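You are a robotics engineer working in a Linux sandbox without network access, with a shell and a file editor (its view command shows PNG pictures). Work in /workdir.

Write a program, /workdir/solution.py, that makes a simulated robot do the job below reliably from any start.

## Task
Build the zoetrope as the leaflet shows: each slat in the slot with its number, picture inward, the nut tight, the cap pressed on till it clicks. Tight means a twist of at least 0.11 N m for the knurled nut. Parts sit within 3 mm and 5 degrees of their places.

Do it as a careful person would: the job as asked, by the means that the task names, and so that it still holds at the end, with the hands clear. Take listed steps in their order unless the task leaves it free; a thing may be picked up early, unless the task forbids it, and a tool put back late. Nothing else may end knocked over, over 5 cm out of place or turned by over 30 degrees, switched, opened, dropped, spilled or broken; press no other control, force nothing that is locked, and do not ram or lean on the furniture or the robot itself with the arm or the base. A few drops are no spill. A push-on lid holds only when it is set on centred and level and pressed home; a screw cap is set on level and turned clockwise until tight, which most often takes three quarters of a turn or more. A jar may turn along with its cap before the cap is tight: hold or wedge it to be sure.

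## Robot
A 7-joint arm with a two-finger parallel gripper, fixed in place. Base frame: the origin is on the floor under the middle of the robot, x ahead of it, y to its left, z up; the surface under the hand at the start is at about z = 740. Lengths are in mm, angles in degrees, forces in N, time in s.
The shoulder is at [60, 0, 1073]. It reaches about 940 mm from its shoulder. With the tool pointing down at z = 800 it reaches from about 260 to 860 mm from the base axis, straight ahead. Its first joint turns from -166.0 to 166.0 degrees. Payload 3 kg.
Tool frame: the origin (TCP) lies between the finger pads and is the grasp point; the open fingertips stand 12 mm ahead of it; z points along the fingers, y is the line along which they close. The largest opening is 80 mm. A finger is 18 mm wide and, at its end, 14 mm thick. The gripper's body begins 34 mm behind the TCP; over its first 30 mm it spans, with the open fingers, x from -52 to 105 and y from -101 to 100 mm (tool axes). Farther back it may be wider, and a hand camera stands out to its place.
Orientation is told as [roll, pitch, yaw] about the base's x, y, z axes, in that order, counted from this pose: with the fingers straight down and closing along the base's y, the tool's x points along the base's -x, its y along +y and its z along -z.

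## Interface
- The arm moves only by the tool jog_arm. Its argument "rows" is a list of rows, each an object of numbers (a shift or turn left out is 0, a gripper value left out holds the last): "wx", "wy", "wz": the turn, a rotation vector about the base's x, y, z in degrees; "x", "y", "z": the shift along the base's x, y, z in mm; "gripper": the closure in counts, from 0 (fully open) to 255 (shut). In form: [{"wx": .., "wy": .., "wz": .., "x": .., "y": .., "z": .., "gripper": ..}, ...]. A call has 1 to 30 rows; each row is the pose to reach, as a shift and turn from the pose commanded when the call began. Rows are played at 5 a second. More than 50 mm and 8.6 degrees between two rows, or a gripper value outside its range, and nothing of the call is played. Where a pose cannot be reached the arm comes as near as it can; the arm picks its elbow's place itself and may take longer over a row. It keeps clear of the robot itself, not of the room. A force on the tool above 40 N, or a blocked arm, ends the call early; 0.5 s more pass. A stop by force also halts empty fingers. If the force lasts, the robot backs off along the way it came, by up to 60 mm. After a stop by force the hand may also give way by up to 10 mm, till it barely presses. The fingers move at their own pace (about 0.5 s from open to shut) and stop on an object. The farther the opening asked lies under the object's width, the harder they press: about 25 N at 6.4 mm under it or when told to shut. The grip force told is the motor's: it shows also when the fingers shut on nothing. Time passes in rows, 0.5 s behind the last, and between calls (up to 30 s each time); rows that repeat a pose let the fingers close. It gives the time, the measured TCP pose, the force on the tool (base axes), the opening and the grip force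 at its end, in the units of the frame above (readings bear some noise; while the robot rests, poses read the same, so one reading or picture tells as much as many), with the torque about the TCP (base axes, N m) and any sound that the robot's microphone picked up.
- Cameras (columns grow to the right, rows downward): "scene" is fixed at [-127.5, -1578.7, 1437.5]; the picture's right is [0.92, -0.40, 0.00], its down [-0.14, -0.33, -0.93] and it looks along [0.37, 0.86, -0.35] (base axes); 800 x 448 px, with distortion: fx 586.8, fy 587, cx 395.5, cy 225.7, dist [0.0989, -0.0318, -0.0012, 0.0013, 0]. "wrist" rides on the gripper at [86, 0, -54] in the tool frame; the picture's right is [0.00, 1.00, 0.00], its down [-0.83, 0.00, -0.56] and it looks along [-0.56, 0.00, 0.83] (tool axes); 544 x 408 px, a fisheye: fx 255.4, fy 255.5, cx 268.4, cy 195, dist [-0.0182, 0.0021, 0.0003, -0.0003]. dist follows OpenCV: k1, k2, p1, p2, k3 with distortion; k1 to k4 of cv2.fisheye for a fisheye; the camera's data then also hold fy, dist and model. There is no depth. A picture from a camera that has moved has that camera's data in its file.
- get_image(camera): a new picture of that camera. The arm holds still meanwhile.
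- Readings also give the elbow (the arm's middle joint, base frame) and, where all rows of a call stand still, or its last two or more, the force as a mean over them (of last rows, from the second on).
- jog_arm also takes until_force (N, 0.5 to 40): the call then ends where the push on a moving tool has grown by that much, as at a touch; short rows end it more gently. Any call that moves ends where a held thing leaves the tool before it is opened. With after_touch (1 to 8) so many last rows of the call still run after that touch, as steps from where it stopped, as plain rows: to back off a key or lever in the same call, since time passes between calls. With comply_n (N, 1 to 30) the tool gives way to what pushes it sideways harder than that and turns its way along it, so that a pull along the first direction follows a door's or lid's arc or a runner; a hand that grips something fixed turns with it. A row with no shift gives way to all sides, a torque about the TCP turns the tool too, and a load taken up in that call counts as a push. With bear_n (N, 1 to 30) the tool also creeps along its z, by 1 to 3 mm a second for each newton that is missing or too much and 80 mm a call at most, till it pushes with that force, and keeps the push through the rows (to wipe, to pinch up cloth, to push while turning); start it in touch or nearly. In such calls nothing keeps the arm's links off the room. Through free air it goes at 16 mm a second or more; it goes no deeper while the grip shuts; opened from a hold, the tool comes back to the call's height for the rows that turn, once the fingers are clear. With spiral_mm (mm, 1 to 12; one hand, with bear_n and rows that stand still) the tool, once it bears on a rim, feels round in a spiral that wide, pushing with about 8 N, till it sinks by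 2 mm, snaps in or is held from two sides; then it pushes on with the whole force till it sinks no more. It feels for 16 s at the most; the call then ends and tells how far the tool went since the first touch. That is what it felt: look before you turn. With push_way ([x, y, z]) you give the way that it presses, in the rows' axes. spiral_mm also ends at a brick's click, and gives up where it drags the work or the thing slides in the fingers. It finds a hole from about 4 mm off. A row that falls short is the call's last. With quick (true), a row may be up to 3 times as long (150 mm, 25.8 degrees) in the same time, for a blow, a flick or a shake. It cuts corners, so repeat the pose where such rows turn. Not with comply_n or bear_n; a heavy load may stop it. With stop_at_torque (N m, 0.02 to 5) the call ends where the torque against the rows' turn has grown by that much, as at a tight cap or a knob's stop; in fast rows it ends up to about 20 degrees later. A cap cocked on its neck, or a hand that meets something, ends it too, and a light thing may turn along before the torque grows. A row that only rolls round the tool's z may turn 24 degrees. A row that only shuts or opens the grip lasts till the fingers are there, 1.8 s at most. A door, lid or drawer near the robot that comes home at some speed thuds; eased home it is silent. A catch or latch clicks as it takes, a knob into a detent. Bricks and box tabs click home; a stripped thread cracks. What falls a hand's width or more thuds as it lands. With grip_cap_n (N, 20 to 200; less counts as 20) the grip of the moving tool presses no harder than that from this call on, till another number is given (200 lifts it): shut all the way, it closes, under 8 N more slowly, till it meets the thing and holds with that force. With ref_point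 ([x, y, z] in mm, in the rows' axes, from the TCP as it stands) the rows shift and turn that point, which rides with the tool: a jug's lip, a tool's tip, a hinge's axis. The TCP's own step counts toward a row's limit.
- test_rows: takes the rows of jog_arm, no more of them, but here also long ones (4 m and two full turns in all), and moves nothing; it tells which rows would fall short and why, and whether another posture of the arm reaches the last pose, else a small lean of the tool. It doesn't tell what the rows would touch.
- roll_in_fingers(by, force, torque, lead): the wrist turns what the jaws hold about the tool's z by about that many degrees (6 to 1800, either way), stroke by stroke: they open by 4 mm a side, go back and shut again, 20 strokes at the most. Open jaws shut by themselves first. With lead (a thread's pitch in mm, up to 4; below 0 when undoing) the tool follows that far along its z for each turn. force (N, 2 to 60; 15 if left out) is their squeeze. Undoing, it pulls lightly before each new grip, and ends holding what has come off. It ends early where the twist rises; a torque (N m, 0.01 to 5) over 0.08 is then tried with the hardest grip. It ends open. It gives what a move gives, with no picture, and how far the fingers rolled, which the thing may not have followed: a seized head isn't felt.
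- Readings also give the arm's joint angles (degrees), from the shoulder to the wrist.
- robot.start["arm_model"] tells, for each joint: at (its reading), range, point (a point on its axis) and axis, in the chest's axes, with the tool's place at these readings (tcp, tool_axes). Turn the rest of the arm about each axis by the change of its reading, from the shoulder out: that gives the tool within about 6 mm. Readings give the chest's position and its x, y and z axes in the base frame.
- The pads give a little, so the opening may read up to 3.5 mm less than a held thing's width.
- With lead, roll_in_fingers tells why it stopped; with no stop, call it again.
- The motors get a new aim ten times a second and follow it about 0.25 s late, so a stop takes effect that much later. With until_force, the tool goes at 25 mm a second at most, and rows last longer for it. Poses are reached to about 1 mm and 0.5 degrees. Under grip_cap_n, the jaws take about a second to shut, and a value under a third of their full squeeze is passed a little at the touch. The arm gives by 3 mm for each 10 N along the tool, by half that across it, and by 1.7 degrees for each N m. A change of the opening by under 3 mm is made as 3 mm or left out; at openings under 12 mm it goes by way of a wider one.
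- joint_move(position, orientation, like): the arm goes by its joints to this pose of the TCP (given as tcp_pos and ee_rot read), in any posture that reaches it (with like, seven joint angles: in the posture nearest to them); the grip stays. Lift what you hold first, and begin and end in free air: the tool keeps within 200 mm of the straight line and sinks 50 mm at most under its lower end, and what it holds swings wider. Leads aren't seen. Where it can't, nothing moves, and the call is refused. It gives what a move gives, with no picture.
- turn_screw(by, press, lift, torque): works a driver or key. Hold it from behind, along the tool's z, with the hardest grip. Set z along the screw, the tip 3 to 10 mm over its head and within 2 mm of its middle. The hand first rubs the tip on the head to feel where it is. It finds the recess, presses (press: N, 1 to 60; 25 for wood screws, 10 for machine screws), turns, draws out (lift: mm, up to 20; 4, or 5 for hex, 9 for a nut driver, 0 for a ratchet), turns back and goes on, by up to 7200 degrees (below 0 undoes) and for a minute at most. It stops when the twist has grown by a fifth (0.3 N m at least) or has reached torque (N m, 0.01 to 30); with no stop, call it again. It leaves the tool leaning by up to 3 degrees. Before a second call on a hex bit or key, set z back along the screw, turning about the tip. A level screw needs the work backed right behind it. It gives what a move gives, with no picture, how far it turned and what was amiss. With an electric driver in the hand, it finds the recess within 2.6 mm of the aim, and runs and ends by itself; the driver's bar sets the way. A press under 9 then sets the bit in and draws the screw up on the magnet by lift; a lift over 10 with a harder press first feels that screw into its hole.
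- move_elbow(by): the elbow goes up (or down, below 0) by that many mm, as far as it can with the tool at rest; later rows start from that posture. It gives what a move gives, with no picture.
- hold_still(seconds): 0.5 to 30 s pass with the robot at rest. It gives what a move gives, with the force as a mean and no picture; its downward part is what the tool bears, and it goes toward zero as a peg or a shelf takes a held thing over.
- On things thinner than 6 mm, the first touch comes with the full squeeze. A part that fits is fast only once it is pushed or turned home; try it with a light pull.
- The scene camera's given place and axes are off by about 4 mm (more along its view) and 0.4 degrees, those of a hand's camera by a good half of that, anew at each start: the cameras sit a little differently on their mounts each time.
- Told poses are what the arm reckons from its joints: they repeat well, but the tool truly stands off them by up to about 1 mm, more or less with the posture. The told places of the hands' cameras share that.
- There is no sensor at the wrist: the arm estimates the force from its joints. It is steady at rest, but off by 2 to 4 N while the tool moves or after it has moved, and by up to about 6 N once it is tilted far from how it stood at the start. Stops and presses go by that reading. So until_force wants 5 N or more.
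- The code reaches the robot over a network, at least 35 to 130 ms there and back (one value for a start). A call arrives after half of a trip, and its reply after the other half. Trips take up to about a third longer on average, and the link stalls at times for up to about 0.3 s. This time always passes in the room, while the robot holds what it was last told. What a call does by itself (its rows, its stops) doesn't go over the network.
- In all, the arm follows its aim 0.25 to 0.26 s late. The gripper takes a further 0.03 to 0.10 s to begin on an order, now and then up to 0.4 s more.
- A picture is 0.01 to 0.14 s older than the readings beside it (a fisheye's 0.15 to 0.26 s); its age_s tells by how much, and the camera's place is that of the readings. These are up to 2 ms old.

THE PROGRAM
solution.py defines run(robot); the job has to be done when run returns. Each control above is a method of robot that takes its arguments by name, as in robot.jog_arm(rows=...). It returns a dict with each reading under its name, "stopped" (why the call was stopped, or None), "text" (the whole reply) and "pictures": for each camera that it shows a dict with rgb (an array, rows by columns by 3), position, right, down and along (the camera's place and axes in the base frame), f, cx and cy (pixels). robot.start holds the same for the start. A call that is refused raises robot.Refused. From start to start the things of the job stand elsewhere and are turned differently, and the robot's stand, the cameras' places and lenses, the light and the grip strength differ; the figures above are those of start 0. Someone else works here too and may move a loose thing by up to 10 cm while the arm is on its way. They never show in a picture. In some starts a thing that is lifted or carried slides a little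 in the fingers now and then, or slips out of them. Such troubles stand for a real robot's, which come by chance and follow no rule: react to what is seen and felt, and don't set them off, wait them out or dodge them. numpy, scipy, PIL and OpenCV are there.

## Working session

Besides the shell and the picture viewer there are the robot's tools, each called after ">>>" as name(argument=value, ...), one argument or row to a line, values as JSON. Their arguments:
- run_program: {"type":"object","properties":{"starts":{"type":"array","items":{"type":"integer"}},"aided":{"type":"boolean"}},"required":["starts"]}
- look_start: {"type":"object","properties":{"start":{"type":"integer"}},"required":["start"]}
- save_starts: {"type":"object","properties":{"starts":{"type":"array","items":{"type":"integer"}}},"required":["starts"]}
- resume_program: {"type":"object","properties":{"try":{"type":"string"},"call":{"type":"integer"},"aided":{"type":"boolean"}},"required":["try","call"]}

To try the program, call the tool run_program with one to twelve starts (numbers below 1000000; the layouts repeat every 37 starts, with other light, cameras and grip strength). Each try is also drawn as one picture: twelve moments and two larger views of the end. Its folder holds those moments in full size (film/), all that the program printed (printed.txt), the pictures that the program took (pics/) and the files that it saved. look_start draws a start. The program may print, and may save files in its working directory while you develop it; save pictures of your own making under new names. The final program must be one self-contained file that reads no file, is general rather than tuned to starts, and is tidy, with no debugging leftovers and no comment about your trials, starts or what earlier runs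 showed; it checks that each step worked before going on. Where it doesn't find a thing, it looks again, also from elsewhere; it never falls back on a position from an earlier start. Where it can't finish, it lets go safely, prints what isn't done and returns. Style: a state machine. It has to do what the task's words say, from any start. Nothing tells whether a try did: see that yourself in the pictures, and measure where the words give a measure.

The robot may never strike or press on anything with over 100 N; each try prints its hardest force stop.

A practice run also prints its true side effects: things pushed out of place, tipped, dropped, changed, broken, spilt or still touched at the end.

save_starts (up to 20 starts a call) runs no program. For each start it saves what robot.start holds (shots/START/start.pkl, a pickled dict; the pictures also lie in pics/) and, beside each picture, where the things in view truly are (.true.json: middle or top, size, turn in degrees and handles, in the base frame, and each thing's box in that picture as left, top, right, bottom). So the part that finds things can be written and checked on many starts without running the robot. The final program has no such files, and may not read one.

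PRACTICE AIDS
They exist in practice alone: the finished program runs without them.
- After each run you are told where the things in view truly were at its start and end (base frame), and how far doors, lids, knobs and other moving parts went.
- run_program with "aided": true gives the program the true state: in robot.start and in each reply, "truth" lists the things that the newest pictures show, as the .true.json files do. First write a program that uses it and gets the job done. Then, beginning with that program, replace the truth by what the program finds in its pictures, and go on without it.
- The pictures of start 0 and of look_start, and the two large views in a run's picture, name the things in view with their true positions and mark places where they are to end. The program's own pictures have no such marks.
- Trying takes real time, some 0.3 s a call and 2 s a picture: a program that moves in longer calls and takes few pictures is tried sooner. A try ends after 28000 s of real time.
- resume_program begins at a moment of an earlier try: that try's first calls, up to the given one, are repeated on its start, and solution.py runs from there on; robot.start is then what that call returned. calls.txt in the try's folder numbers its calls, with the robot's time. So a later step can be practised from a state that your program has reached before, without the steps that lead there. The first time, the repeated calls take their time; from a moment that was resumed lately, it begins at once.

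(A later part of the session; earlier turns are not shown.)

```bash
cd /workdir; sed -n 172,205p src/10_head.py; sed -n 1,62p src/15_kit.py; cat src/50_edges.py src/65_hunt.py src/70_bench.py
```

```text
    With a true grip a thing can go straight to its place in the zoetrope.
    """
    opening: float = 80.0
    width: float = 0.0
    cost: float = 0.0
    true: bool = False

    @property
    def fingers(self):
        return FINGERS + np.array([0, 0, 1, 1, 0, 0]) * self.opening / 2

    @classmethod
    def poke(cls, point, yaw, lean=0.0):
        """The shut fingers with their lowest edge on a point."""
        axes = tool_axes(yaw, lean)
        return cls(point - axes @ [-9 * np.sign(lean), 0, 12], axes, 0, 0, abs(lean))

    def holding(self, tool):
        """The pose of a thing that the tool holds with this grip, which is told in the thing's frame."""
        axes = tool.axes @ self.axes.T
        return Pose(tool.place - axes @ self.place, axes)

    def dearer(self, by):
        return replace(self, cost=self.cost + by)

    def over(self, level):
        """The same grip, raised where its fingertips would touch a level."""
        return self.raised(max(0.0, level + 1.2 + box_depth(self.fingers, self.axes) - self.place[2]))


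# ---------------------------------------------------------------- the kit
#
# Each thing has its own frame, with z up from the middle of its underside and x to its front. In that frame it tells
#   points:  points on its surface, to keep clear of;
#   outline: points on its edges, their tangents, and which of them show from an eye;
#   skin:    patches of its surface, as points, normals as long as their areas, and paints (see paint_evidence);
#   rests:   the turns from upright with which it may be laid on the bench, the best first;
#   tips:    the tilts from those at which it may be let go;
#   slant:   how far from lying flat it may seem to be when it does;
#   flips:   the half turns about its middle that leave its outline as it is;
#   stances: the turns from upright in which it may lie, where only its outline tells them apart;
#   grips:   the ways to take hold of it;
#   rise:    how far the hand has to go straight up from there.

def join(*pieces):
    return tuple(np.concatenate(column) for column in zip(*pieces))


def circle_edge(radius, z, count, shows=True):
    return ring(radius, z, count), np.cross(UP, ring(1, 0, count)), np.broadcast_to(shows, count)


def line_edge(points, tangent, shows=True):
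    return points, np.broadcast_to(tangent, points.shape), np.broadcast_to(shows, len(points))


def wall_view(eye, radius, z, count):
    """How squarely the eye looks at a round wall, at each point of a ring on it."""
    return (unit(eye - ring(radius, z, count)) * ring(1, 0, count)).sum(1)


def wall_edges(eye, radius, low, high):
    """The two lines along which a round wall turns away from the eye."""
    distance = max(radius, np.hypot(*eye[:2]))
    graze, heights = np.degrees(np.arccos(radius / distance)), lattice(0, 0, np.arange(low + 2, high - 1, 2))
    return join(*(line_edge(radius * heading(bearing_of(eye) + by) + heights, UP, abs(eye[2] - low) < 4 * distance)
                  for by in (graze, -graze)))


def patches(points, normals, area, paint=0):
    return points, np.broadcast_to(normals * area / len(points), points.shape), np.full(len(points), paint)


def wall_patches(radius, low, high):
    return join(*(patches(ring(radius, z, 14), ring(1, 0, 14), 2 * np.pi * radius * (high - low) / 3)
                  for z in np.interp([0.1, 0.5, 0.9], [0, 1], [low, high])))


def posed(outline, *poses):
    """The outline of things that stand at these poses within a frame."""
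    def together(eye):
        pieces = (outline(pose.local(eye)) for pose in poses)
        return join(*((pose.world(points), tangents @ pose.axes.T, shows)
                      for pose, (points, tangents, shows) in zip(poses, pieces)))
    return together


class Thing:
    name = ""
    slots = ()
    rests = flips = (0 * UP,)
    stances = ()
# ---------------------------------------------------------------- fitting outlines

def edge_offsets(view, points, normals, reach, lines):
    """How far along its normal each point's sharpest edge (or dark line) lies, and how sharp it is."""
    pixel = np.linalg.norm(points - view.origin, axis=1) / view.focal[0]
    count = int(np.ceil(3 * reach / pixel.min())) + 5
    ticks = np.arange(-count, count + 1) * pixel[:, None] / 3
    line = points[:, None] + ticks[..., None] * normals[:, None]
    along = (unit(np.cross(normals, points - view.origin)) * pixel[:, None])[:, None]
    colours, shown = view.sample(line)
    colours = (colours + view.sample(line + along)[0] + view.sample(line - along)[0]) / 3
    if lines:
        bright = np.log(cv2.GaussianBlur(colours.max(2), (0, 0), 1.5, sigmaY=1e-3) + 10)
        sharp = (bright[:, 8:] + bright[:, :-8]) / 2 - bright[:, 4:-4]
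    else:
        colours = cv2.GaussianBlur(colours, (0, 0), 1.5, sigmaY=1e-3)
        change = np.linalg.norm(colours[:, 5:-3] - colours[:, 3:-5], axis=2)
        sharp = change / (np.linalg.norm(colours, axis=2).mean(1, keepdims=True) + 10)
    ticks, each = ticks[:, 4:-4], np.arange(len(points))
    near = (abs(ticks) <= reach + pixel[:, None] / 2) & shown[:, :-8] & shown[:, 8:]
    peak = (sharp * near)[:, 1:-1].argmax(1) + 1
    before, top, after = (sharp[each, peak + k] for k in (-1, 0, 1))
    bend = np.minimum(before + after - 2 * top, -1e-9)
    offsets = ticks[each, peak] + pixel / 3 * np.clip((before - after) / (2 * bend), -1, 1)
    in_sight = near[:, count - 4]
    return offsets, np.where(in_sight & near[each, peak] & (top >= before) & (top >= after), top, 0.0), in_sight


def robust_solve(slopes, values, weights, scale, spread, expected):
    """Weighted least squares that lets go of outliers and keeps within a spread of what is expected."""
    answer, stiff = np.zeros(slopes.shape[1]), (scale / spread) ** 2
    for width in (4, 2, 1, 1, 1):
        w = weights / (1 + ((values - slopes @ answer) / (width * scale)) ** 2) ** 2
        answer = np.linalg.solve((slopes.T * w) @ slopes + np.diag(stiff), (slopes.T * w) @ values + stiff * expected)
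    return answer, values - slopes @ answer


@dataclass
class Fit:
    """A fitted pose, with masks (view by point) of the outline's points in sight and of those on an edge."""
    pose: Pose
    seen: np.ndarray
    met: np.ndarray

    def share(self, least=12):
        return self.met.sum() / max(self.seen.sum(), least)


# How far a fit may stray, along and about a thing's own axes.
SLIDING = np.array([10, 10, 0.01, 0.01, 0.01, 0.01])
TURNING = np.array([10, 10, 0.01, 0.01, 0.01, 6])
TILTING = np.array([10, 10, 10, 5, 5, 0.01])
FREE = np.array([5, 5, 5, 4, 4, 3.0])
BETWEEN_PADS = np.array([8, 0.3, 8, 0.3, 4, 0.3])


def fit_outline(views, outline, start, spread, reach, lines=False):
    """Moves a thing's outline from a starting pose onto the edges in the pictures."""
    x, pose = np.zeros(6), start
    slack = 0.3 + min(np.linalg.norm(view.origin - start.place) for view in views) / 350
    for reach in np.maximum(reach / np.array([1, 2, 4, 8]), 1.6 * slack):
        slopes, values, weights, seen = [], [], [], []
        for view in views:
            eye = pose.local(view.origin)
            points, tangents, shows = outline(eye)
            normals = unit(np.cross(tangents, points - eye))
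            offsets, sharp, in_sight = edge_offsets(view, pose.world(points), normals @ pose.axes.T, reach, lines)
            slopes.append(np.c_[normals, np.radians(np.cross(points, normals))])
            values.append(offsets)
            weights.append(np.clip(sharp / (0.15 if lines else 0.08), 0, 1) ** 2 * shows)
            seen.append(in_sight & shows)
        slopes, values, weights = map(np.concatenate, (slopes, values, weights))
        step, left = robust_solve(slopes, values, weights, reach / 4, spread, -x)
        x = x + step
        pose = start.carry(Pose(x[:3], turn(x[3:])))
    return Fit(pose, np.array(seen), ((weights > 0.1) & (abs(left) < slack)).reshape(len(views), -1))


def slat_lean(views, slot):
    """How far a slat in the drum leans outward, by the top edge of its white panel; nan where it is not seen."""
    leans = np.arange(-6.5, 6.6, 0.25)
    edge = lattice(Slat.THICK / 2, np.r_[-17:-10:2, 11:18:2], Slat.PANEL_TOP)
    bands = edge + np.array([-2.6, -1.0, 1.0, 2.6])[:, None, None] * UP
    points = slot.world(np.einsum("lij,bpj->lbpi", turn(-leans[:, None] * SIDE), bands))
    total, weight = 0.0, 0.0
    for view in views:
        squareness = unit(slot.local(view.origin) - edge.mean(0))[0]
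        colours, shown = view.sample(points)
        bright = np.log(colours.min(-1) + 10).mean(-1)
        contrast = bright[:, :2].mean(1) - bright[:, 2:].mean(1)
        if squareness > 0.25 and shown.all() and contrast.max() > 0.4:
            total, weight = total + squareness * leans[contrast.argmax()], weight + squareness
    return total / weight if weight else np.nan


# ---------------------------------------------------------------- finding a thing that has fallen

def paint_evidence(view, thing, wood):
    """For each pixel and each paint of a thing: 1 where it shows that paint, 0 for another of them, else -1."""
    tone = tone_of(view.rgb) - wood
    bare, light = likeness(tone, "wood"), np.log(view.rgb.max(2) + 4)
    if thing in SLATS:
        shade = np.average(light, weights=bare ** 4 + 1e-6) - light
        dark = np.clip((shade - 0.45 - 0.45 * bare) / 0.3, 0, 1)
        layers = [dark * (1 - likeness(tone, "green")), (1 - dark) * likeness(tone, "grey"),
                  (1 - bare) * np.clip(2 - hue_error(rainbow(view.rgb) / 2, thing.hue) / 10, 0, 1)]
    else:
        layers = [likeness(tone, thing.tint)]
    layers = np.stack([blur(layer.astype(np.float32), 0.7) for layer in layers], -1)
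    return layers + np.minimum(layers.sum(-1, keepdims=True), 1) - 1


def pixel_weights(view, solids, wood):
    """How much each pixel counts: less off the bench or on a known thing, and nothing on the hand."""
    pixels = np.mgrid[:view.rgb.shape[1], :view.rgb.shape[0]].T
    weights = np.full(pixels.shape[:2], 0.15, np.float32)
    bare = (blur(likeness(tone_of(view.rgb) - wood, "wood"), 2) > 0.6).astype(np.uint8)
    for patch in sorted(cv2.findContours(bare, cv2.RETR_EXTERNAL, cv2.CHAIN_APPROX_SIMPLE)[0], key=cv2.contourArea)[-1:]:
        cv2.fillConvexPoly(weights, cv2.convexHull(patch), 1.0)
    radii = 8 * view.focal[0] / np.linalg.norm(solids - view.origin, axis=1)
    for pixel, radius in zip(view.pixels(solids).round().astype(int).tolist(), radii):
        cv2.circle(weights, pixel, int(radius), 0.3, -1)
    return weights * view.sample(view.origin + 300 * view.rays(pixels))[1]


class Hunt:
    """Looks for a thing that may lie in any way, by how well its skin matches the paints that some views show."""

    def __init__(self, thing, views, bench):
        self.thing, self.views, self.bench = thing, views, bench
        self.chance = np.random.default_rng(0)
        self.weights = [pixel_weights(view, bench.solids((thing,)), bench.wood) for view in views]
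        self.evidence = [paint_evidence(view, thing, bench.wood) * weights[..., None]
                         for view, weights in zip(views, self.weights)]

    def seeds(self, centre, half, shoulder):
        """The places over the bench that look most like some paint of it in all views."""
        plan = Plan(self.views, at(centre, self.bench.table), half + 100, 4, self.bench.wood)
        over_bench = plan.ring_mean(plan.tint("wood"), 0, 130) > 0.3
        over_bench &= plan.within(centre, half) & ~plan.within(shoulder, 240)
        grids, alike = plan.grid + lattice(0, 0, [5, 20, 40, 65, 90, 120])[:, None, None], 0
        for view, evidence in zip(self.views, self.evidence):
            values, shown = view.sample(grids, blur(evidence.max(2), min(self.thing.box[0, 3] / 5, 4)))
            alike = alike + values * shown
        return [grids[alike.argmax(0)[cell]][cell] for cell in plan.peaks(alike.max(0) * over_bench, 0.1, 45, 5)]

    def score(self, middles, axes):
        """For each of many poses, the area of skin that matches less that which does not, and the area in sight."""
        points, normals, paints = self.thing.skin
        points = middles[:, None] + (points - self.thing.middle) @ axes.transpose(0, 2, 1)
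        normals, matched, seen = normals @ axes.transpose(0, 2, 1), 0, 0
        for view, weights, evidence in zip(self.views, self.weights, self.evidence):
            pixels = np.clip(view.pixels(points).round(), 0, np.array(weights.shape[::-1]) - 1).astype(int)
            areas = np.maximum((normals * unit(view.origin - middles)[:, None]).sum(2), 0)
            matched += (areas * evidence[pixels[..., 1], pixels[..., 0], paints]).sum(1)
            seen += (areas * weights[pixels[..., 1], pixels[..., 0]]).sum(1)
        return matched, seen

    def flipped(self, middles, axes):
        flips = turn(np.array(self.thing.flips))
        return np.repeat(middles, len(flips), 0), (axes[:, None] @ flips).reshape(-1, 3, 3)

    def climb(self, seed):
        """The best pose near a seed, by keeping the best of many and shaking them less and less."""
        body = self.thing.points - self.thing.middle
        middles, axes = np.tile(seed, (3000, 1)), Rotation.random(3000, self.chance).as_matrix()
        for shake in np.geomspace(0.35, 0.015, 16):
            steps = shake * self.chance.uniform(0, 1, (len(middles), 1))
            middles = middles + np.abs(body).max() * steps * self.chance.normal(size=middles.shape)
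            axes = turn(90 * steps * self.chance.normal(size=middles.shape)) @ axes
            middles[:, 2] = np.maximum(middles[:, 2], self.bench.table - (axes[:, 2] @ body.T).min(1))
            strayed = np.linalg.norm(middles - seed, axis=1) > np.abs(body).max() + 10
            best = np.argsort(1e5 * strayed - self.score(middles, axes)[0])[:60]
            flips = self.flipped(middles[best], axes[best])
            middles, axes = (np.r_[np.repeat(all_[best], 12, 0), more] for all_, more in zip((middles, axes), flips))
        return Pose(middles[0] - axes[0] @ self.thing.middle, axes[0])

    def judge(self, guess):
        """How far a guess can be trusted, up to 1, and the pose fitted from it and turned the right way round."""
        thing = self.thing
        fit = fit_outline(self.views, thing.outline, guess, FREE, 4)
        middles, axes = self.flipped(fit.pose.world(thing.middle)[None], fit.pose.axes[None])
        matched, seen = self.score(middles, axes)
        matches = matched / (seen + 1)
        best = np.argmax(matches + 0.1 * (thing in STACK) * axes[:, 2, 2])
        taken = any(np.linalg.norm(self.bench.pose(other).world(other.middle) - middles[0]) < 9
                    for other in ORDER if other is not thing and self.bench.knows(other))
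        trust = fit.share(60) * min(matches[best] / 0.6, 1) * (not taken)
        return trust, Pose(middles[0] - axes[best] @ thing.middle, axes[best])

    def best(self, guesses, seeds):
        """What judge tells of some guesses and of the poses near some seeds, the most trusted first."""
        return sorted(map(self.judge, (*guesses, *map(self.climb, seeds))), key=lambda verdict: -verdict[0])


# ---------------------------------------------------------------- what is known of the bench

class Bench:
    """Where everything was seen last: each thing's holder, if it has one, and its pose on that.

    Things that have been taken up or have gone missing since are away.
    """

    def __init__(self):
        self.table = 740.0
        self.wood = np.zeros(3)
        self.free_spots = np.zeros((0, 3))
        self.stands = {}
        self.away = set()
        self.done = []

    @property
    def next(self):
        """The first thing of the leaflet that is not in its place yet."""
        return next((thing for thing in ORDER if thing not in self.done), None)

    def knows(self, thing):
        return thing in self.stands and thing not in self.away

    def holder(self, thing):
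        return self.stands[thing][0]

    def pose(self, thing):
        holder, pose = self.stands[thing]
        return self.pose(holder).carry(pose) if holder else pose

    def place(self, thing):
        return self.pose(thing).place

    def home(self, thing):
        holder, pose = HOMES[thing]
        return self.pose(holder).carry(pose)

    def slats_in(self, holder):
        return [slat for slat in SLATS if self.knows(slat) and self.holder(slat) is holder]

    def filled(self, holder):
        return [self.stands[slat][1] for slat in self.slats_in(holder)]

    def free_slots(self, holder):
        """The empty slots of a holder, each either way round."""
        taken = self.filled(holder)
        free = (slot for slot in holder.slots if all(apart(slot.place, other.place) > 9 for other in taken))
        return [way for slot in free for way in (slot, slot.spun(180))]

    def lies_askew(self, thing):
        """Whether a thing is neither in a holder nor standing on the bench as it did at first."""
        holder, pose = self.stands[thing]
        return not holder and (thing in SLATS or pose.tilt > 1 or pose.place[2] > self.table + 1)

    def put(self, thing, holder, pose):
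        self.stands[thing] = holder, pose
        self.away.discard(thing)
        if HOMES.get(thing) == (holder, pose) and thing not in self.done:
            self.done.append(thing)

    def mount(self, thing):
        self.put(thing, *HOMES[thing])

    def lose(self, thing):
        self.away.add(thing)
        self.done = [other for other in self.done if other is not thing]

    def enter(self, thing, pose):
        """Notes where a thing was seen; the disk on its spindle also tells where the foot is."""
        if thing is DISK and DISK in self.done:
            self.put(FOOT, None, upright(at(pose.place, self.table)))
            self.put(DISK, FOOT, HOMES[DISK][1].spun(pose.facing))
        else:
            self.put(thing, None, pose)

    def enter_fallen(self, thing, pose):
        """Notes a thing that may lie in any way; one that is all but in a slot, on the spindle or flat is set right."""
        self.lose(thing)
        middle, lowest = pose.world(thing.middle), pose.world(thing.points)[:, 2].min()
        for holder in (DISK, *RACKS) if thing in SLATS else ():
            for slot in self.free_slots(holder):
                stand = self.pose(holder).carry(slot)
                if np.linalg.norm(stand.world(thing.middle) - middle) < 6 and angle_between(stand.axes, pose.axes) < 7:
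                    return self.put(thing, holder, slot)
        if thing in (NUT, CAP) and apart(middle, self.place(FOOT)) < 4 and pose.tilt < 15:
            return self.put(thing, FOOT, upright((pose.place[2] - self.table) * UP))
        for up in thing.ups(pose.axes[2]):
            if lowest < self.table + 3 and pose.axes[2] @ up > np.cos(np.radians(thing.slant)):
                error = Rotation.align_vectors(UP, pose.axes @ up)[0].as_matrix()
                pose = thing.lying(at(middle, self.table), error @ pose.axes)
        return self.put(thing, None, pose)

    def imagined(self, thing, pose):
        """The bench as it would be with a thing at another pose."""
        other = copy(self)
        other.stands, other.away, other.done = dict(self.stands), set(self.away), list(self.done)
        other.enter(thing, pose)
        return other

    def before(self, thing):
        """The bench as it will be when this thing's turn has come."""
        later = self.imagined(FOOT, self.pose(FOOT))
        for earlier in ORDER[:ORDER.index(thing)]:
            if earlier not in self.done:
                later.mount(earlier)
        return later

    def solids(self, without=()):
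        """Points on everything but these things."""
        things = (thing for thing in self.stands if thing not in without and thing not in self.away)
        return np.concatenate([np.zeros((1, 3)), *(self.pose(thing).world(thing.points) for thing in things)])

    def tallest(self):
        """The height of the highest thing but the leaflet."""
        return max(self.table + Foot.SPINDLE, self.solids((LEAFLET,))[:, 2].max())

    def clearances(self):
        """How far each free spot is from all things, and from where the drum will be."""
        taken = np.r_[self.solids(), self.home(DISK).world(DISK.points)]
        return cKDTree(taken[:, :2]).query(self.free_spots[:, :2])[0]

    def mark_extent(self):
        """Notes the spots among the kit, where there is surely bench to set something down on."""
        hull = cv2.convexHull(self.solids()[1:, :2].astype(np.float32))
        spots = level_grid(self.place(FOOT), self.table, 700, 20).reshape(-1, 3)
        self.free_spots = spots[[cv2.pointPolygonTest(hull, (x, y), True) > 35 for x, y, _ in spots]]
```

```bash
cd /workdir; cat src/78_scout.py src/80_plan.py
```

```text
# ---------------------------------------------------------------- looking for things

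# Turn from the azimuth, height above the bench, lean, and shift outward and to the left.
CALIBRATION_POSES = [(-90, 250, 0, 0, 0), (-90, 165, 0, 30, -30), (0, 165, 0, 0, 50), (0, 190, 25, 75, -40),
                     (90, 165, 0, -30, -30), (90, 250, 0, 0, 60), (180, 165, 0, 0, 0), (90, 190, 22, 0, 60)]


class Scout:
    """Takes pictures, and enters what they show in the bench's model."""

    def __init__(self, arm, bench, pilot):
        self.arm, self.bench, self.pilot = arm, bench, pilot
        self.just_found = None

    def look_from(self, poses):
        """Views from these poses or from as near as the arm gets; those that it cannot get to are left out."""
        views = []
        for pose in filter(None, map(self.pilot.aloft, poses)):
            with suppress(Setback):
                self.pilot.travel(Grip(pose.place, pose.axes))
                views.append(self.arm.look())
        if not views:
            raise Setback("there is no place to look from")
        return views

    def look_over(self, place, height, spins=(-90, 0, 90, 180), aside=70):
        """Views of a place from above and a little aside, with the hand turned in several ways."""
        yaws = self.arm.chain.azimuth(place) + np.array(spins)
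        over = at(place, self.bench.table + height)
        return self.look_from(Pose(over - aside * heading(yaw), tool_axes(yaw)) for yaw in yaws)

    def sweep(self, reach, azimuths, lean):
        azimuths = np.unique(np.clip(azimuths, -105, 105))
        if abs(azimuths[-1] - self.arm.joints[0]) < abs(azimuths[0] - self.arm.joints[0]):
            azimuths = azimuths[::-1]
        return self.look_from(Pose(self.arm.chain.polar(reach, azimuth, self.bench.table + 320),
                                   tool_axes(azimuth, lean)) for azimuth in azimuths)

    def sweep_near(self, shift=0.0):
        return self.sweep(400, np.arange(-105, 106, 35) + shift, 0)

    def sweep_far(self, shift=0.0):
        return self.sweep(660, self.arm.chain.azimuth(self.bench.place(FOOT)) + np.arange(-66, 67, 22) + shift, 20)

    def plan(self, views, centre, height, half, step):
        return Plan(views, at(centre, self.bench.table + height), half, step, self.bench.wood)

    def calibrate_on_disk(self):
        bench, disk = self.bench, self.bench.place(DISK)
        frame = upright(disk, self.arm.chain.azimuth(disk))
        views = self.look_from(frame.carry(Pose(np.array([out, left, height]), tool_axes(spin, lean)))
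                               for spin, height, lean, out, left in CALIBRATION_POSES)
        errors, table, left_over = calibrate([view.shot for view in views], disk, bench.table)
        if left_over > 0.5:
            raise Setback("the pictures of the disk do not agree")
        self.arm.errors, bench.table = errors, table
        return [View(view.shot, errors) for view in views]

    def survey(self, shift):
        """Looks over the whole bench, sets the camera right, and finds the kit."""
        arm, bench = self.arm, self.bench
        views = self.sweep_near(shift)
        spots = spot_disk(self.plan(views, arm.chain.shoulder, Disk.FLOOR, 850, 4))
        if not spots:
            raise Setback("the disk does not show")
        bench.enter(DISK, upright(at(spots[0], bench.table)))
        bench.wood = wood_tone(views, bench.pose(DISK))
        near = self.calibrate_on_disk()
        views = [View(view.shot, arm.errors) for view in views]
        if not (self.find_disk(near, spots[0], 30) and self.find_foot(views, arm.chain.shoulder, 850)):
            raise Setback("the disk or the foot does not show")
        self.chart(views + self.sweep_far(shift / 2))

    def chart(self, views):
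        bench, foot = self.bench, self.bench.place(FOOT)
        if not (self.find_foot(views, foot, 110) and self.find_hoop(views, foot, 700)):
            raise Setback("the foot or the hoop does not show")
        facing = bearing_of(bench.place(HOOP) - bench.place(DISK)) + 90
        facing += 180 * (heading(facing) @ (self.arm.chain.shoulder - foot) < 0)
        leaflets = spot_leaflet(self.plan(views, foot, 0, 800, 4), facing)
        if not leaflets or not self.find_racks(views, facing):
            raise Setback("the leaflet or a rack does not show")
        bench.enter(LEAFLET, leaflets[0])
        low, high = (self.plan(views, foot, height, 750, 3) for height in (10, 30))
        for part in (COLUMN, BEARING, COLLAR, NUT, CAP):
            self.pick_out(part, views, high if part is COLUMN else low, 0.25)
        bench.mark_extent()

    def accept(self, thing, fits, least, points=12):
        """Enters the best of some fits, if enough of its outline lies on edges."""
        best = max(fits, key=lambda fit: fit.share(points), default=None)
        if best is None or best.share(points) < least:
            return False
        self.bench.enter(thing, upright(best.pose.place, best.pose.facing))
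        return True

    def fit_disk(self, views, centre, half, spread):
        """The first fit of the disk near a place whose lines and hues agree with the views; None if there is none."""
        bench, filled = self.bench, self.bench.filled(DISK)
        floor = at(centre, (bench.home(DISK).place[2] if DISK in bench.done else bench.table) + Disk.FLOOR)
        for spot in [floor] + spot_disk(Plan(views, floor, half + 80, 2.0)):
            for facing in (bench.pose(DISK).facing, slot_one(views, spot)):
                fit = fit_outline(views, partial(DISK.outline, filled=filled), upright(spot - Disk.FLOOR * UP, facing),
                                  spread, 7, lines=True)
                if fit.share(30) > 0.6 and sectors_agree(views, fit.pose, filled):
                    return fit
        return None

    def find_disk(self, views, centre, half):
        return self.accept(DISK, filter(None, [self.fit_disk(views, centre, half, TURNING)]), 0)

    def fit_standing(self, thing, views, guesses, reach):
        return [fit_outline(views, thing.outline, upright(at(guess, self.bench.table)), SLIDING, reach)
                for guess in guesses]

    def find_foot(self, views, centre, half):
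        guesses = spot_round(self.plan(views, centre, Foot.EDGE, half + Foot.RADIUS, 3), "green", 0, Foot.RADIUS, 0.4)
        return self.accept(FOOT, self.fit_standing(FOOT, views, guesses, 7), 0.4, 30)

    def find_hoop(self, views, centre, half):
        plan = self.plan(views, centre, Hoop.HEIGHT, half + Hoop.SKIRT, 3)
        guesses = spot_round(plan, "red", Hoop.INNER, Hoop.SKIRT + 8, 0.3)
        return self.accept(HOOP, self.fit_standing(HOOP, views, guesses, 7), 0.3, 40)

    def fit_racks(self, views, centre, half, facing, filled):
        plan = self.plan(views, centre, Rack.FLOOR + Slat.HEIGHT - 5, half + 220, 3)
        return [fit_outline(views, posed(Slat.head, *filled), guess.raised(self.bench.table - guess.place[2]),
                            TURNING / 1.5, 5) for guess in spot_racks(plan, facing, filled)]

    def find_racks(self, views, facing):
        """Finds both full racks, and numbers their slats by the hues of the balls."""
        bench = self.bench
        fits = sorted(self.fit_racks(views, bench.place(FOOT), 380, facing, Rack.slots), key=Fit.share)[-2:]
        colours = np.array([ball_colour(views, fit.pose.carry(slot)) for fit in fits for slot in Rack.slots])
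        errors = hue_error(colours[:, None], Slat.HUES)
        slots, numbers = linear_sum_assignment(errors ** 2)
        if len(fits) < 2 or errors[slots, numbers].max() > 25:
            return False
        for rack, fit in zip(RACKS, fits):
            self.accept(rack, [fit], 0)
        for (rack, slot), index in zip(product(RACKS, Rack.slots), numbers):
            bench.put(SLATS[index], rack, slot)
        return True

    def pick_out(self, part, views, plan, least):
        """Finds a small part that stands on the bench, by its tint and then by its outline."""
        bench = self.bench
        depth, side, _ = np.moveaxis(bench.pose(LEAFLET).local(plan.grid), -1, 0)
        masked = (depth < 0) & (abs(side) < Leaflet.WIDTH / 2)
        masked |= plan.within(bench.place(DISK), Disk.RADIUS * (DISK not in bench.done))
        masked |= plan.within(bench.place(HOOP), Hoop.SKIRT + 4) & ~plan.within(bench.place(HOOP), Hoop.INNER - 4)
        for other in STACK:
            if other is not part and bench.knows(other):
                masked |= plan.within(bench.place(other), other.radius)
        guesses = spot_round(plan, part.tint, part.hole, part.radius, 0.2, masked)
        return self.accept(part, self.fit_standing(part, views, guesses, 5), least)

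    def find(self, thing, views, centre, half):
        """Finds a thing that stands by itself, within this distance of a place."""
        if thing in RACKS:
            fits = self.fit_racks(views, centre, half, self.bench.pose(thing).facing, self.bench.filled(thing))
            return self.accept(thing, [fit for fit in fits if self.holds_its_slats(thing, views, fit.pose)], 0.4)
        finder = {DISK: self.find_disk, FOOT: self.find_foot, HOOP: self.find_hoop}.get(thing)
        if finder:
            return finder(views, centre, half)
        far = half > 60
        plan = self.plan(views, centre, thing.height - 4, half + 2 * thing.radius, 3 if far else 1.5)
        return self.pick_out(thing, views, plan, 0.35 if far else 0.5)

    def holds_its_slats(self, rack, views, pose):
        return np.median([hue_error(ball_colour(views, pose.carry(slot)), slat.hue)
                          for slat, slot in zip(self.bench.slats_in(rack), self.bench.filled(rack))]) < 25

    def check(self, thing, view, half=30):
        """Measures a thing anew from close by; one that a search has just found may fail to show in one view."""
        if not self.find(thing, [view], self.bench.place(thing), half) and thing is not self.just_found:
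            raise Lost(thing)

    def check_spindle(self, view):
        self.check(DISK if DISK in self.bench.done else FOOT, view, 20)

    def check_drum(self, view):
        """Sees by the heads of its slats that the full drum stands where it stood."""
        drum = self.bench.pose(DISK)
        fit = fit_outline([view], posed(Slat.head, *DISK.slots), drum, TURNING, 5)
        if (fit.share(30) < 0.3 or apart(fit.pose.place, drum.place) > 6) and DISK is not self.just_found:
            raise Lost(DISK)

    def face_slat(self, slat, grip):
        """A view of the front of a slat in its rack, with the hand turned much as for this grip."""
        pose, solids = self.bench.pose(slat), self.bench.solids((slat, self.bench.holder(slat)))
        ball, stands = pose.world(Slat.HEIGHT / 2 * UP), []
        for yaw, front, rise in product((60, 90, 120, -60, -90, -120), (90, 60), (135, 165, 195, 225)):
            stand = pose.carry(Grip(np.array([front, 0, rise]), tool_axes(yaw), grip.opening))
            sight = stand.world(CAMERA) - ball
            hidden = cylinder_distance(solids, ball, unit(sight), 30, np.linalg.norm(sight), 0) < 12
            if unit(sight) @ pose.axes[:, 0] > 0.3:
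                turned = angle_between(stand.axes, grip.axes)
                stands.append(stand.dearer(rise / 10 - front / 6 + turned / 10 + 99 * hidden))
        stand = self.pilot.choose(stands)
        if stand is None:
            raise Setback(f"there is no place from which to look at {slat.name}")
        self.pilot.travel(stand)
        return self.arm.look()

    def check_slat(self, slat, view):
        """Measures a slat in its rack anew, and tells its pose."""
        bench = self.bench
        rack, slot = bench.stands[slat]
        row = fit_outline([view], posed(Slat.head, *bench.filled(rack)), bench.pose(rack),
                          TURNING * [0.5, 0.5, 1, 1, 1, 0.15], 7)
        own = fit_outline([view], Slat.head, row.pose.carry(slot), np.array([0.5, 0.5, 0.01, 0.01, 2, 0.3]), 4)
        if own.share() > 0.5 and hue_error(ball_colour([view], own.pose), slat.hue) < 25:
            self.accept(rack, [row], 0)
            return upright(own.pose.place, own.pose.facing)
        if slat is self.just_found:
            return bench.pose(slat)
        raise Lost(slat)

    def is_home(self, part, views):
        """Whether a part shows at its place on the spindle."""
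        home = self.bench.home(part)
        if part is DISK:
            facing = slot_one(views, home.world(Disk.FLOOR * UP))
            fit = fit_outline(views, DISK.outline, home.spun(facing), TURNING, 5, lines=True)
        else:
            fit = fit_outline(views, part.outline, home, SLIDING / 4, 3)
        return fit.share() > 0.5 and apart(fit.pose.place, home.place) < 2.5

    def measure_held(self, spin):
        """Corrects the grip by how the thing shows over bare bench, as it may have slid or swung between the pads."""
        thing, grip = self.pilot.load
        view, = self.look_over(self.bench.free_spots[self.bench.clearances().argmax()], 0, (spin,))
        tool, outline = view.shot.tool, posed(thing.outline, grip.holding(upright(0 * UP)))
        fit = fit_outline([view], outline, tool, BETWEEN_PADS, 16)
        if fit.share() > 0.5:
            self.pilot.load = thing, grip.holding(fit.pose).relate(replace(grip, place=tool.place, axes=tool.axes))

    def search(self, thing, lost_at):
        """Looks for a thing near where it was lost, then from higher up, and then all over the bench."""
        bench, views = self.bench, []
        centre = bench.place(thing if thing in bench.stands else FOOT) if lost_at is None else lost_at
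        self.just_found = thing
        for look, half in ((partial(self.look_over, centre, 230), 170), (partial(self.look_over, centre, 330), 380),
                           (self.sweep_near, 700), (self.sweep_far, 900)):
            views += look()
            if self.find_standing(thing, views, centre, half) or self.find_fallen(thing, views, centre, half):
                return
        raise GiveUp(f"the {thing.name} is not to be found")

    def find_standing(self, thing, views, centre, half):
        """Finds a thing at its place on the spindle or upright on the bench; for a slat, looks where its rack is."""
        bench = self.bench
        if thing is bench.next and thing in STACK and thing.slides and self.is_home(thing, views):
            bench.mount(thing)
            return True
        if thing not in SLATS:
            return self.find(thing, views, centre, half)
        if bench.knows(thing) and bench.holder(thing):
            self.find(bench.holder(thing), views, bench.place(bench.holder(thing)), 110)
        return False

    def find_fallen(self, thing, views, centre, half):
        """Finds a thing that lies in any way; a likely pose is looked at again from all round."""
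        bench = self.bench
        if thing not in ORDER or (thing is DISK and DISK in bench.done):
            return False
        if thing is DISK:
            fit = self.fit_disk(views, centre, half, 3 * FREE)
            if fit:
                bench.enter_fallen(DISK, fit.pose)
            return bool(fit)
        hunt = Hunt(thing, views, bench)
        guesses = [bench.home(thing), *([bench.pose(thing)] if thing in bench.stands else [])]
        for trust, pose in hunt.best(guesses, hunt.seeds(centre, half, self.arm.chain.shoulder))[:2]:
            if trust > 0.2:
                middle = pose.world(thing.middle)
                near = self.look_over(middle, middle[2] - bench.table + 150, (-110, -40, 30, 100, 170))
                trust, pose = Hunt(thing, near, bench).best([pose], [middle] * 3)[0]
            if trust > 0.5:
                bench.enter_fallen(thing, pose)
                return True
        return False


# ---------------------------------------------------------------- thinking ahead

YAWS = np.arange(0, 360, 15.0)


def from_above(grip):
    return grip.axes[2, 2] < -0.52 and abs(grip.axes[2, 1]) < 0.48


class Planner:
    """Works out where to take hold and where to put things, on the bench as it is or as it will be."""

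    def __init__(self, arm, bench):
        self.arm, self.bench, self.pilot = arm, bench, Pilot(arm, bench)

    def on(self, bench):
        return Planner(self.arm, bench)

    def best(self, grips, without, rises, **demands):
        """The best of some grips, with a small liking for those that turn the hand least."""
        grips = [grip.dearer(angle_between(self.arm.aim.axes, grip.axes) / 60) for grip in grips if from_above(grip)]
        return self.pilot.choose(grips, without, rises, **demands)

    def grip(self, thing, grips=None, **demands):
        """The best grip on a thing where it is."""
        pose = self.bench.pose(thing)
        ground = max(self.bench.table, pose.world(thing.points)[:, 2].min())
        grips = [pose.carry(grip).over(ground) for grip in (thing.grips if grips is None else grips)]
        return self.best(grips, (thing,), (0, thing.rise), **demands)

    def true_grip(self, thing, **demands):
        return self.grip(thing, [grip for grip in thing.grips if grip.true], **demands)

    def is_handy(self, thing):
        """Whether there will be a good grip on a thing when its turn has come."""
        return self.on(self.bench.before(thing)).true_grip(thing, least=7) is not None

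    def fits_home(self, slat, grip):
        """Whether a slat that is held with this grip can go into its slot as the drum stands."""
        return self.pilot.choose([self.bench.home(slat).carry(grip)], (slat,), (0, 25)) is not None

    def suited_grip(self, slat, grips, suits):
        """The best of some grips on a slat that passes a test, to which it is told in the slat's frame."""
        pose = self.bench.pose(slat)
        return self.grip(slat, grips, accept=lambda grip: suits(slat, pose.relate(grip)))

    def direct_grip(self, slat):
        return self.suited_grip(slat, (grip for grip in slat.grips if grip.true), self.fits_home)

    def passing_grip(self, slat):
        """A grip with which a slat can be stood in some slot, or else be laid down in another way."""
        return self.suited_grip(slat, filter(from_above, slat.grips), self.free_slot) or self.grip(slat)

    def easy_slats(self, facings):
        """For each facing of the drum, how many of the next slats could go in without turning it."""
        bench, counts = self.bench, np.zeros(len(facings), int)
        for count, slat in enumerate(slat for slat in SLATS if slat not in bench.done and bench.knows(slat)):
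            sides = ([grip for grip in slat.grips if grip.true and side * grip.axes[0, 1] > 0] for side in (1, -1))
            grips = [bench.pose(slat).relate(grip) for grip in map(partial(self.grip, slat), sides) if grip]
            for i in np.flatnonzero(counts == count):
                slots = [upright(bench.home(DISK).place, facings[i] + by).carry(HOMES[slat][1]) for by in (-5, 5)]
                counts[i] += any(self.pilot.reaches(slot.carry(grip) for slot in slots)
                                 for grip in grips or slat.straight)
        return counts

    def over_spindle(self, part, grip):
        """The tool's pose that holds a part over the spindle's tip; the disk is turned to suit its slats."""
        tip = self.bench.pose(FOOT).world((Foot.SPINDLE + 14) * UP)
        grips = [replace(upright(tip, yaw).carry(grip), cost=0) for yaw in YAWS]
        if part is DISK:
            costs = 8 * (12 - self.easy_slats(YAWS))
        else:
            costs = [abs(wrap(grip.facing - self.arm.chain.azimuth(tip) - 225)) / 10 for grip in grips]
        return self.best(map(Grip.dearer, grips, costs), (FOOT, *STACK), (0, -65 if part.slides else -20))

    def free_spot(self, thing, grip):
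        """The tool's pose that puts a thing on the bench where there will be a good grip on it.

        It is held as it rests, or tipped so little that it falls that way.
        """
        bench, tips = self.bench, (0, 12, -12, 24, -24)
        ways = [(turn(rest) @ turn(tip * grip.axes[:, 1]), 9 * order + 2 * abs(tip))
                for (order, rest), tip in product(enumerate(thing.rests), tips)]
        space = bench.clearances() - np.abs(thing.points - thing.middle).max()
        costs = np.linalg.norm(bench.free_spots - self.arm.aim.place, axis=1) + 20 * np.clip(60 - space, 0, None)

        def is_roomy(spot):
            return self.on(bench.before(thing).imagined(thing, upright(spot))).grip(thing, thing.straight, least=14)

        def leaves_handy(down):
            later = self.on(bench.imagined(thing, grip.holding(down)))
            return thing not in SLATS or later.grip(thing, filter(from_above, thing.grips), least=7)

        spots = [bench.free_spots[i] for i in np.argsort(costs) if space[i] > 15][::3]
        for spot in islice(filter(is_roomy, spots), 12):
            downs = (replace(thing.lying(spot, turn(yaw * UP) @ axes).carry(grip), cost=cost)
                     for (axes, cost), yaw in product(ways, YAWS))
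            down = self.best(downs, (), (0, 45), least=2, accept=leaves_handy)
            if down:
                return down
        return None

    def free_slot(self, slat, grip):
        """The holder and the slot for a slat held with this grip: its own, or one that it can be taken from again."""
        bench = self.bench
        if self.fits_home(slat, grip):
            return HOMES[slat]
        for holder in (DISK, *RACKS):
            for slot in bench.free_slots(holder):
                pose = bench.pose(holder).carry(slot)
                if (self.pilot.choose([pose.carry(grip)], (slat,), (0, 40), least=7)
                        and self.on(bench.imagined(slat, pose)).grip(slat, slat.straight, least=7)):
                    return holder, slot
        return None

    def drum_turn(self, turns):
        """The first of these turns that can be made by a slat in the drum, with that slat and its grip."""
        drum = self.bench.pose(DISK)
        for by, slat in product(turns, self.bench.slats_in(DISK)[::-1]):
            arc = [drum.spun(angle) for angle in np.linspace(0, by, int(abs(by) / 10) + 2)]
            grip = self.grip(slat, slat.straight,
                             accept=lambda grip: self.pilot.reaches(pose.carry(drum.relate(grip)) for pose in arc))
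            if grip:
                return by, slat, grip
        return None

    def drag(self, thing):
        """The way of the shut fingers that press on a thing and slide it to where it can be gripped."""
        bench, pose = self.bench, self.bench.pose(thing)
        points, solids = pose.world(thing.points), bench.solids((thing,))
        low, inside = cKDTree(solids[solids[:, 2] < bench.table + 30, :2]), cKDTree(bench.free_spots[:, :2])
        tops = (at(spot, points[np.hypot(*(points - spot).T[:2]) < 15, 2].max())
                for spot in pose.world(thing.middle * [[1], [0.4], [1.6]]))
        pokes = [Grip.poke(top, yaw, lean).dearer(apart(top, pose.world(thing.middle)) / 3)
                 for top, yaw, lean in product(tops, YAWS, (0, 15, -15, 30, -30, 45))]
        pivot = upright(pose.world(thing.middle))
        for length, spin, direction in product((25, 50, 80, 120, 170), (0, 40, -40, 80, -80), range(0, 360, 30)):
            moves = [pivot.shifted(share * length * heading(direction)).spun(share * spin)
                     for share in np.linspace(0, 1, length // 20 + 3)]
            way = [move.carry(pivot.relate(pose)) for move in moves]
            crowding = [(low.query(step.world(thing.points)[:, :2])[0] < 9).sum() for step in way]
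            outside = inside.query([move.place[:2] for move in moves])[0]
            if crowding[-1] or np.diff(crowding).max() > 0 or outside[-1] > max(20, outside[0]):
                continue
            if not self.on(bench.imagined(thing, way[-1])).grip(thing, filter(from_above, thing.grips), least=14):
                continue

            def along(poke):
                return [move.carry(pivot.relate(poke)) for move in moves]

            poke = self.best(pokes, (thing,), (0, 30), accept=lambda poke: all(
                self.pilot.choose([step], (thing,)) for step in along(poke)[::-1]))
            if poke:
                return along(poke)
        return None

    def rack_shift(self, thing, dragged):
        """A short drag of a rack that makes a thing handy, with the slat and the grip to drag it by."""
        bench = self.bench
        racks = [rack for rack in RACKS if apart(bench.place(rack), bench.place(thing)) < 290]
        for length, rack, direction in product((16, 30, 42), racks, range(0, 360, 30)):
            by, slats = length * heading(direction) - dragged[rack], bench.slats_in(rack)
            after = self.on(bench.imagined(rack, bench.pose(rack).shifted(by)))
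            if not (self.has_way(rack, by) and all(map(after.is_handy, (thing, *slats)))):
                continue
            for slat in sorted(slats, key=lambda slat: apart(bench.place(slat), bench.place(rack))):
                grip = self.grip(slat, slat.straight, least=7,
                                 accept=lambda grip: after.pilot.choose([grip.shifted(by)], (slat,), (0, 45)))
                if grip:
                    return by, slat, grip
        return None

    def has_way(self, rack, by):
        """Whether a rack with its slats can slide so far without meeting anything, now or later."""
        bench, load = self.bench, (rack, *self.bench.slats_in(rack))
        others = cKDTree(np.r_[bench.solids(load), bench.before(HOOP).solids(load)])
        points = np.concatenate([bench.pose(thing).world(thing.points) for thing in load])
        gaps = [others.query(points + share * by)[0].min() for share in (0, 0.33, 0.67, 1)]
        return min(gaps) > min(gaps[0] - 1, 16)
```

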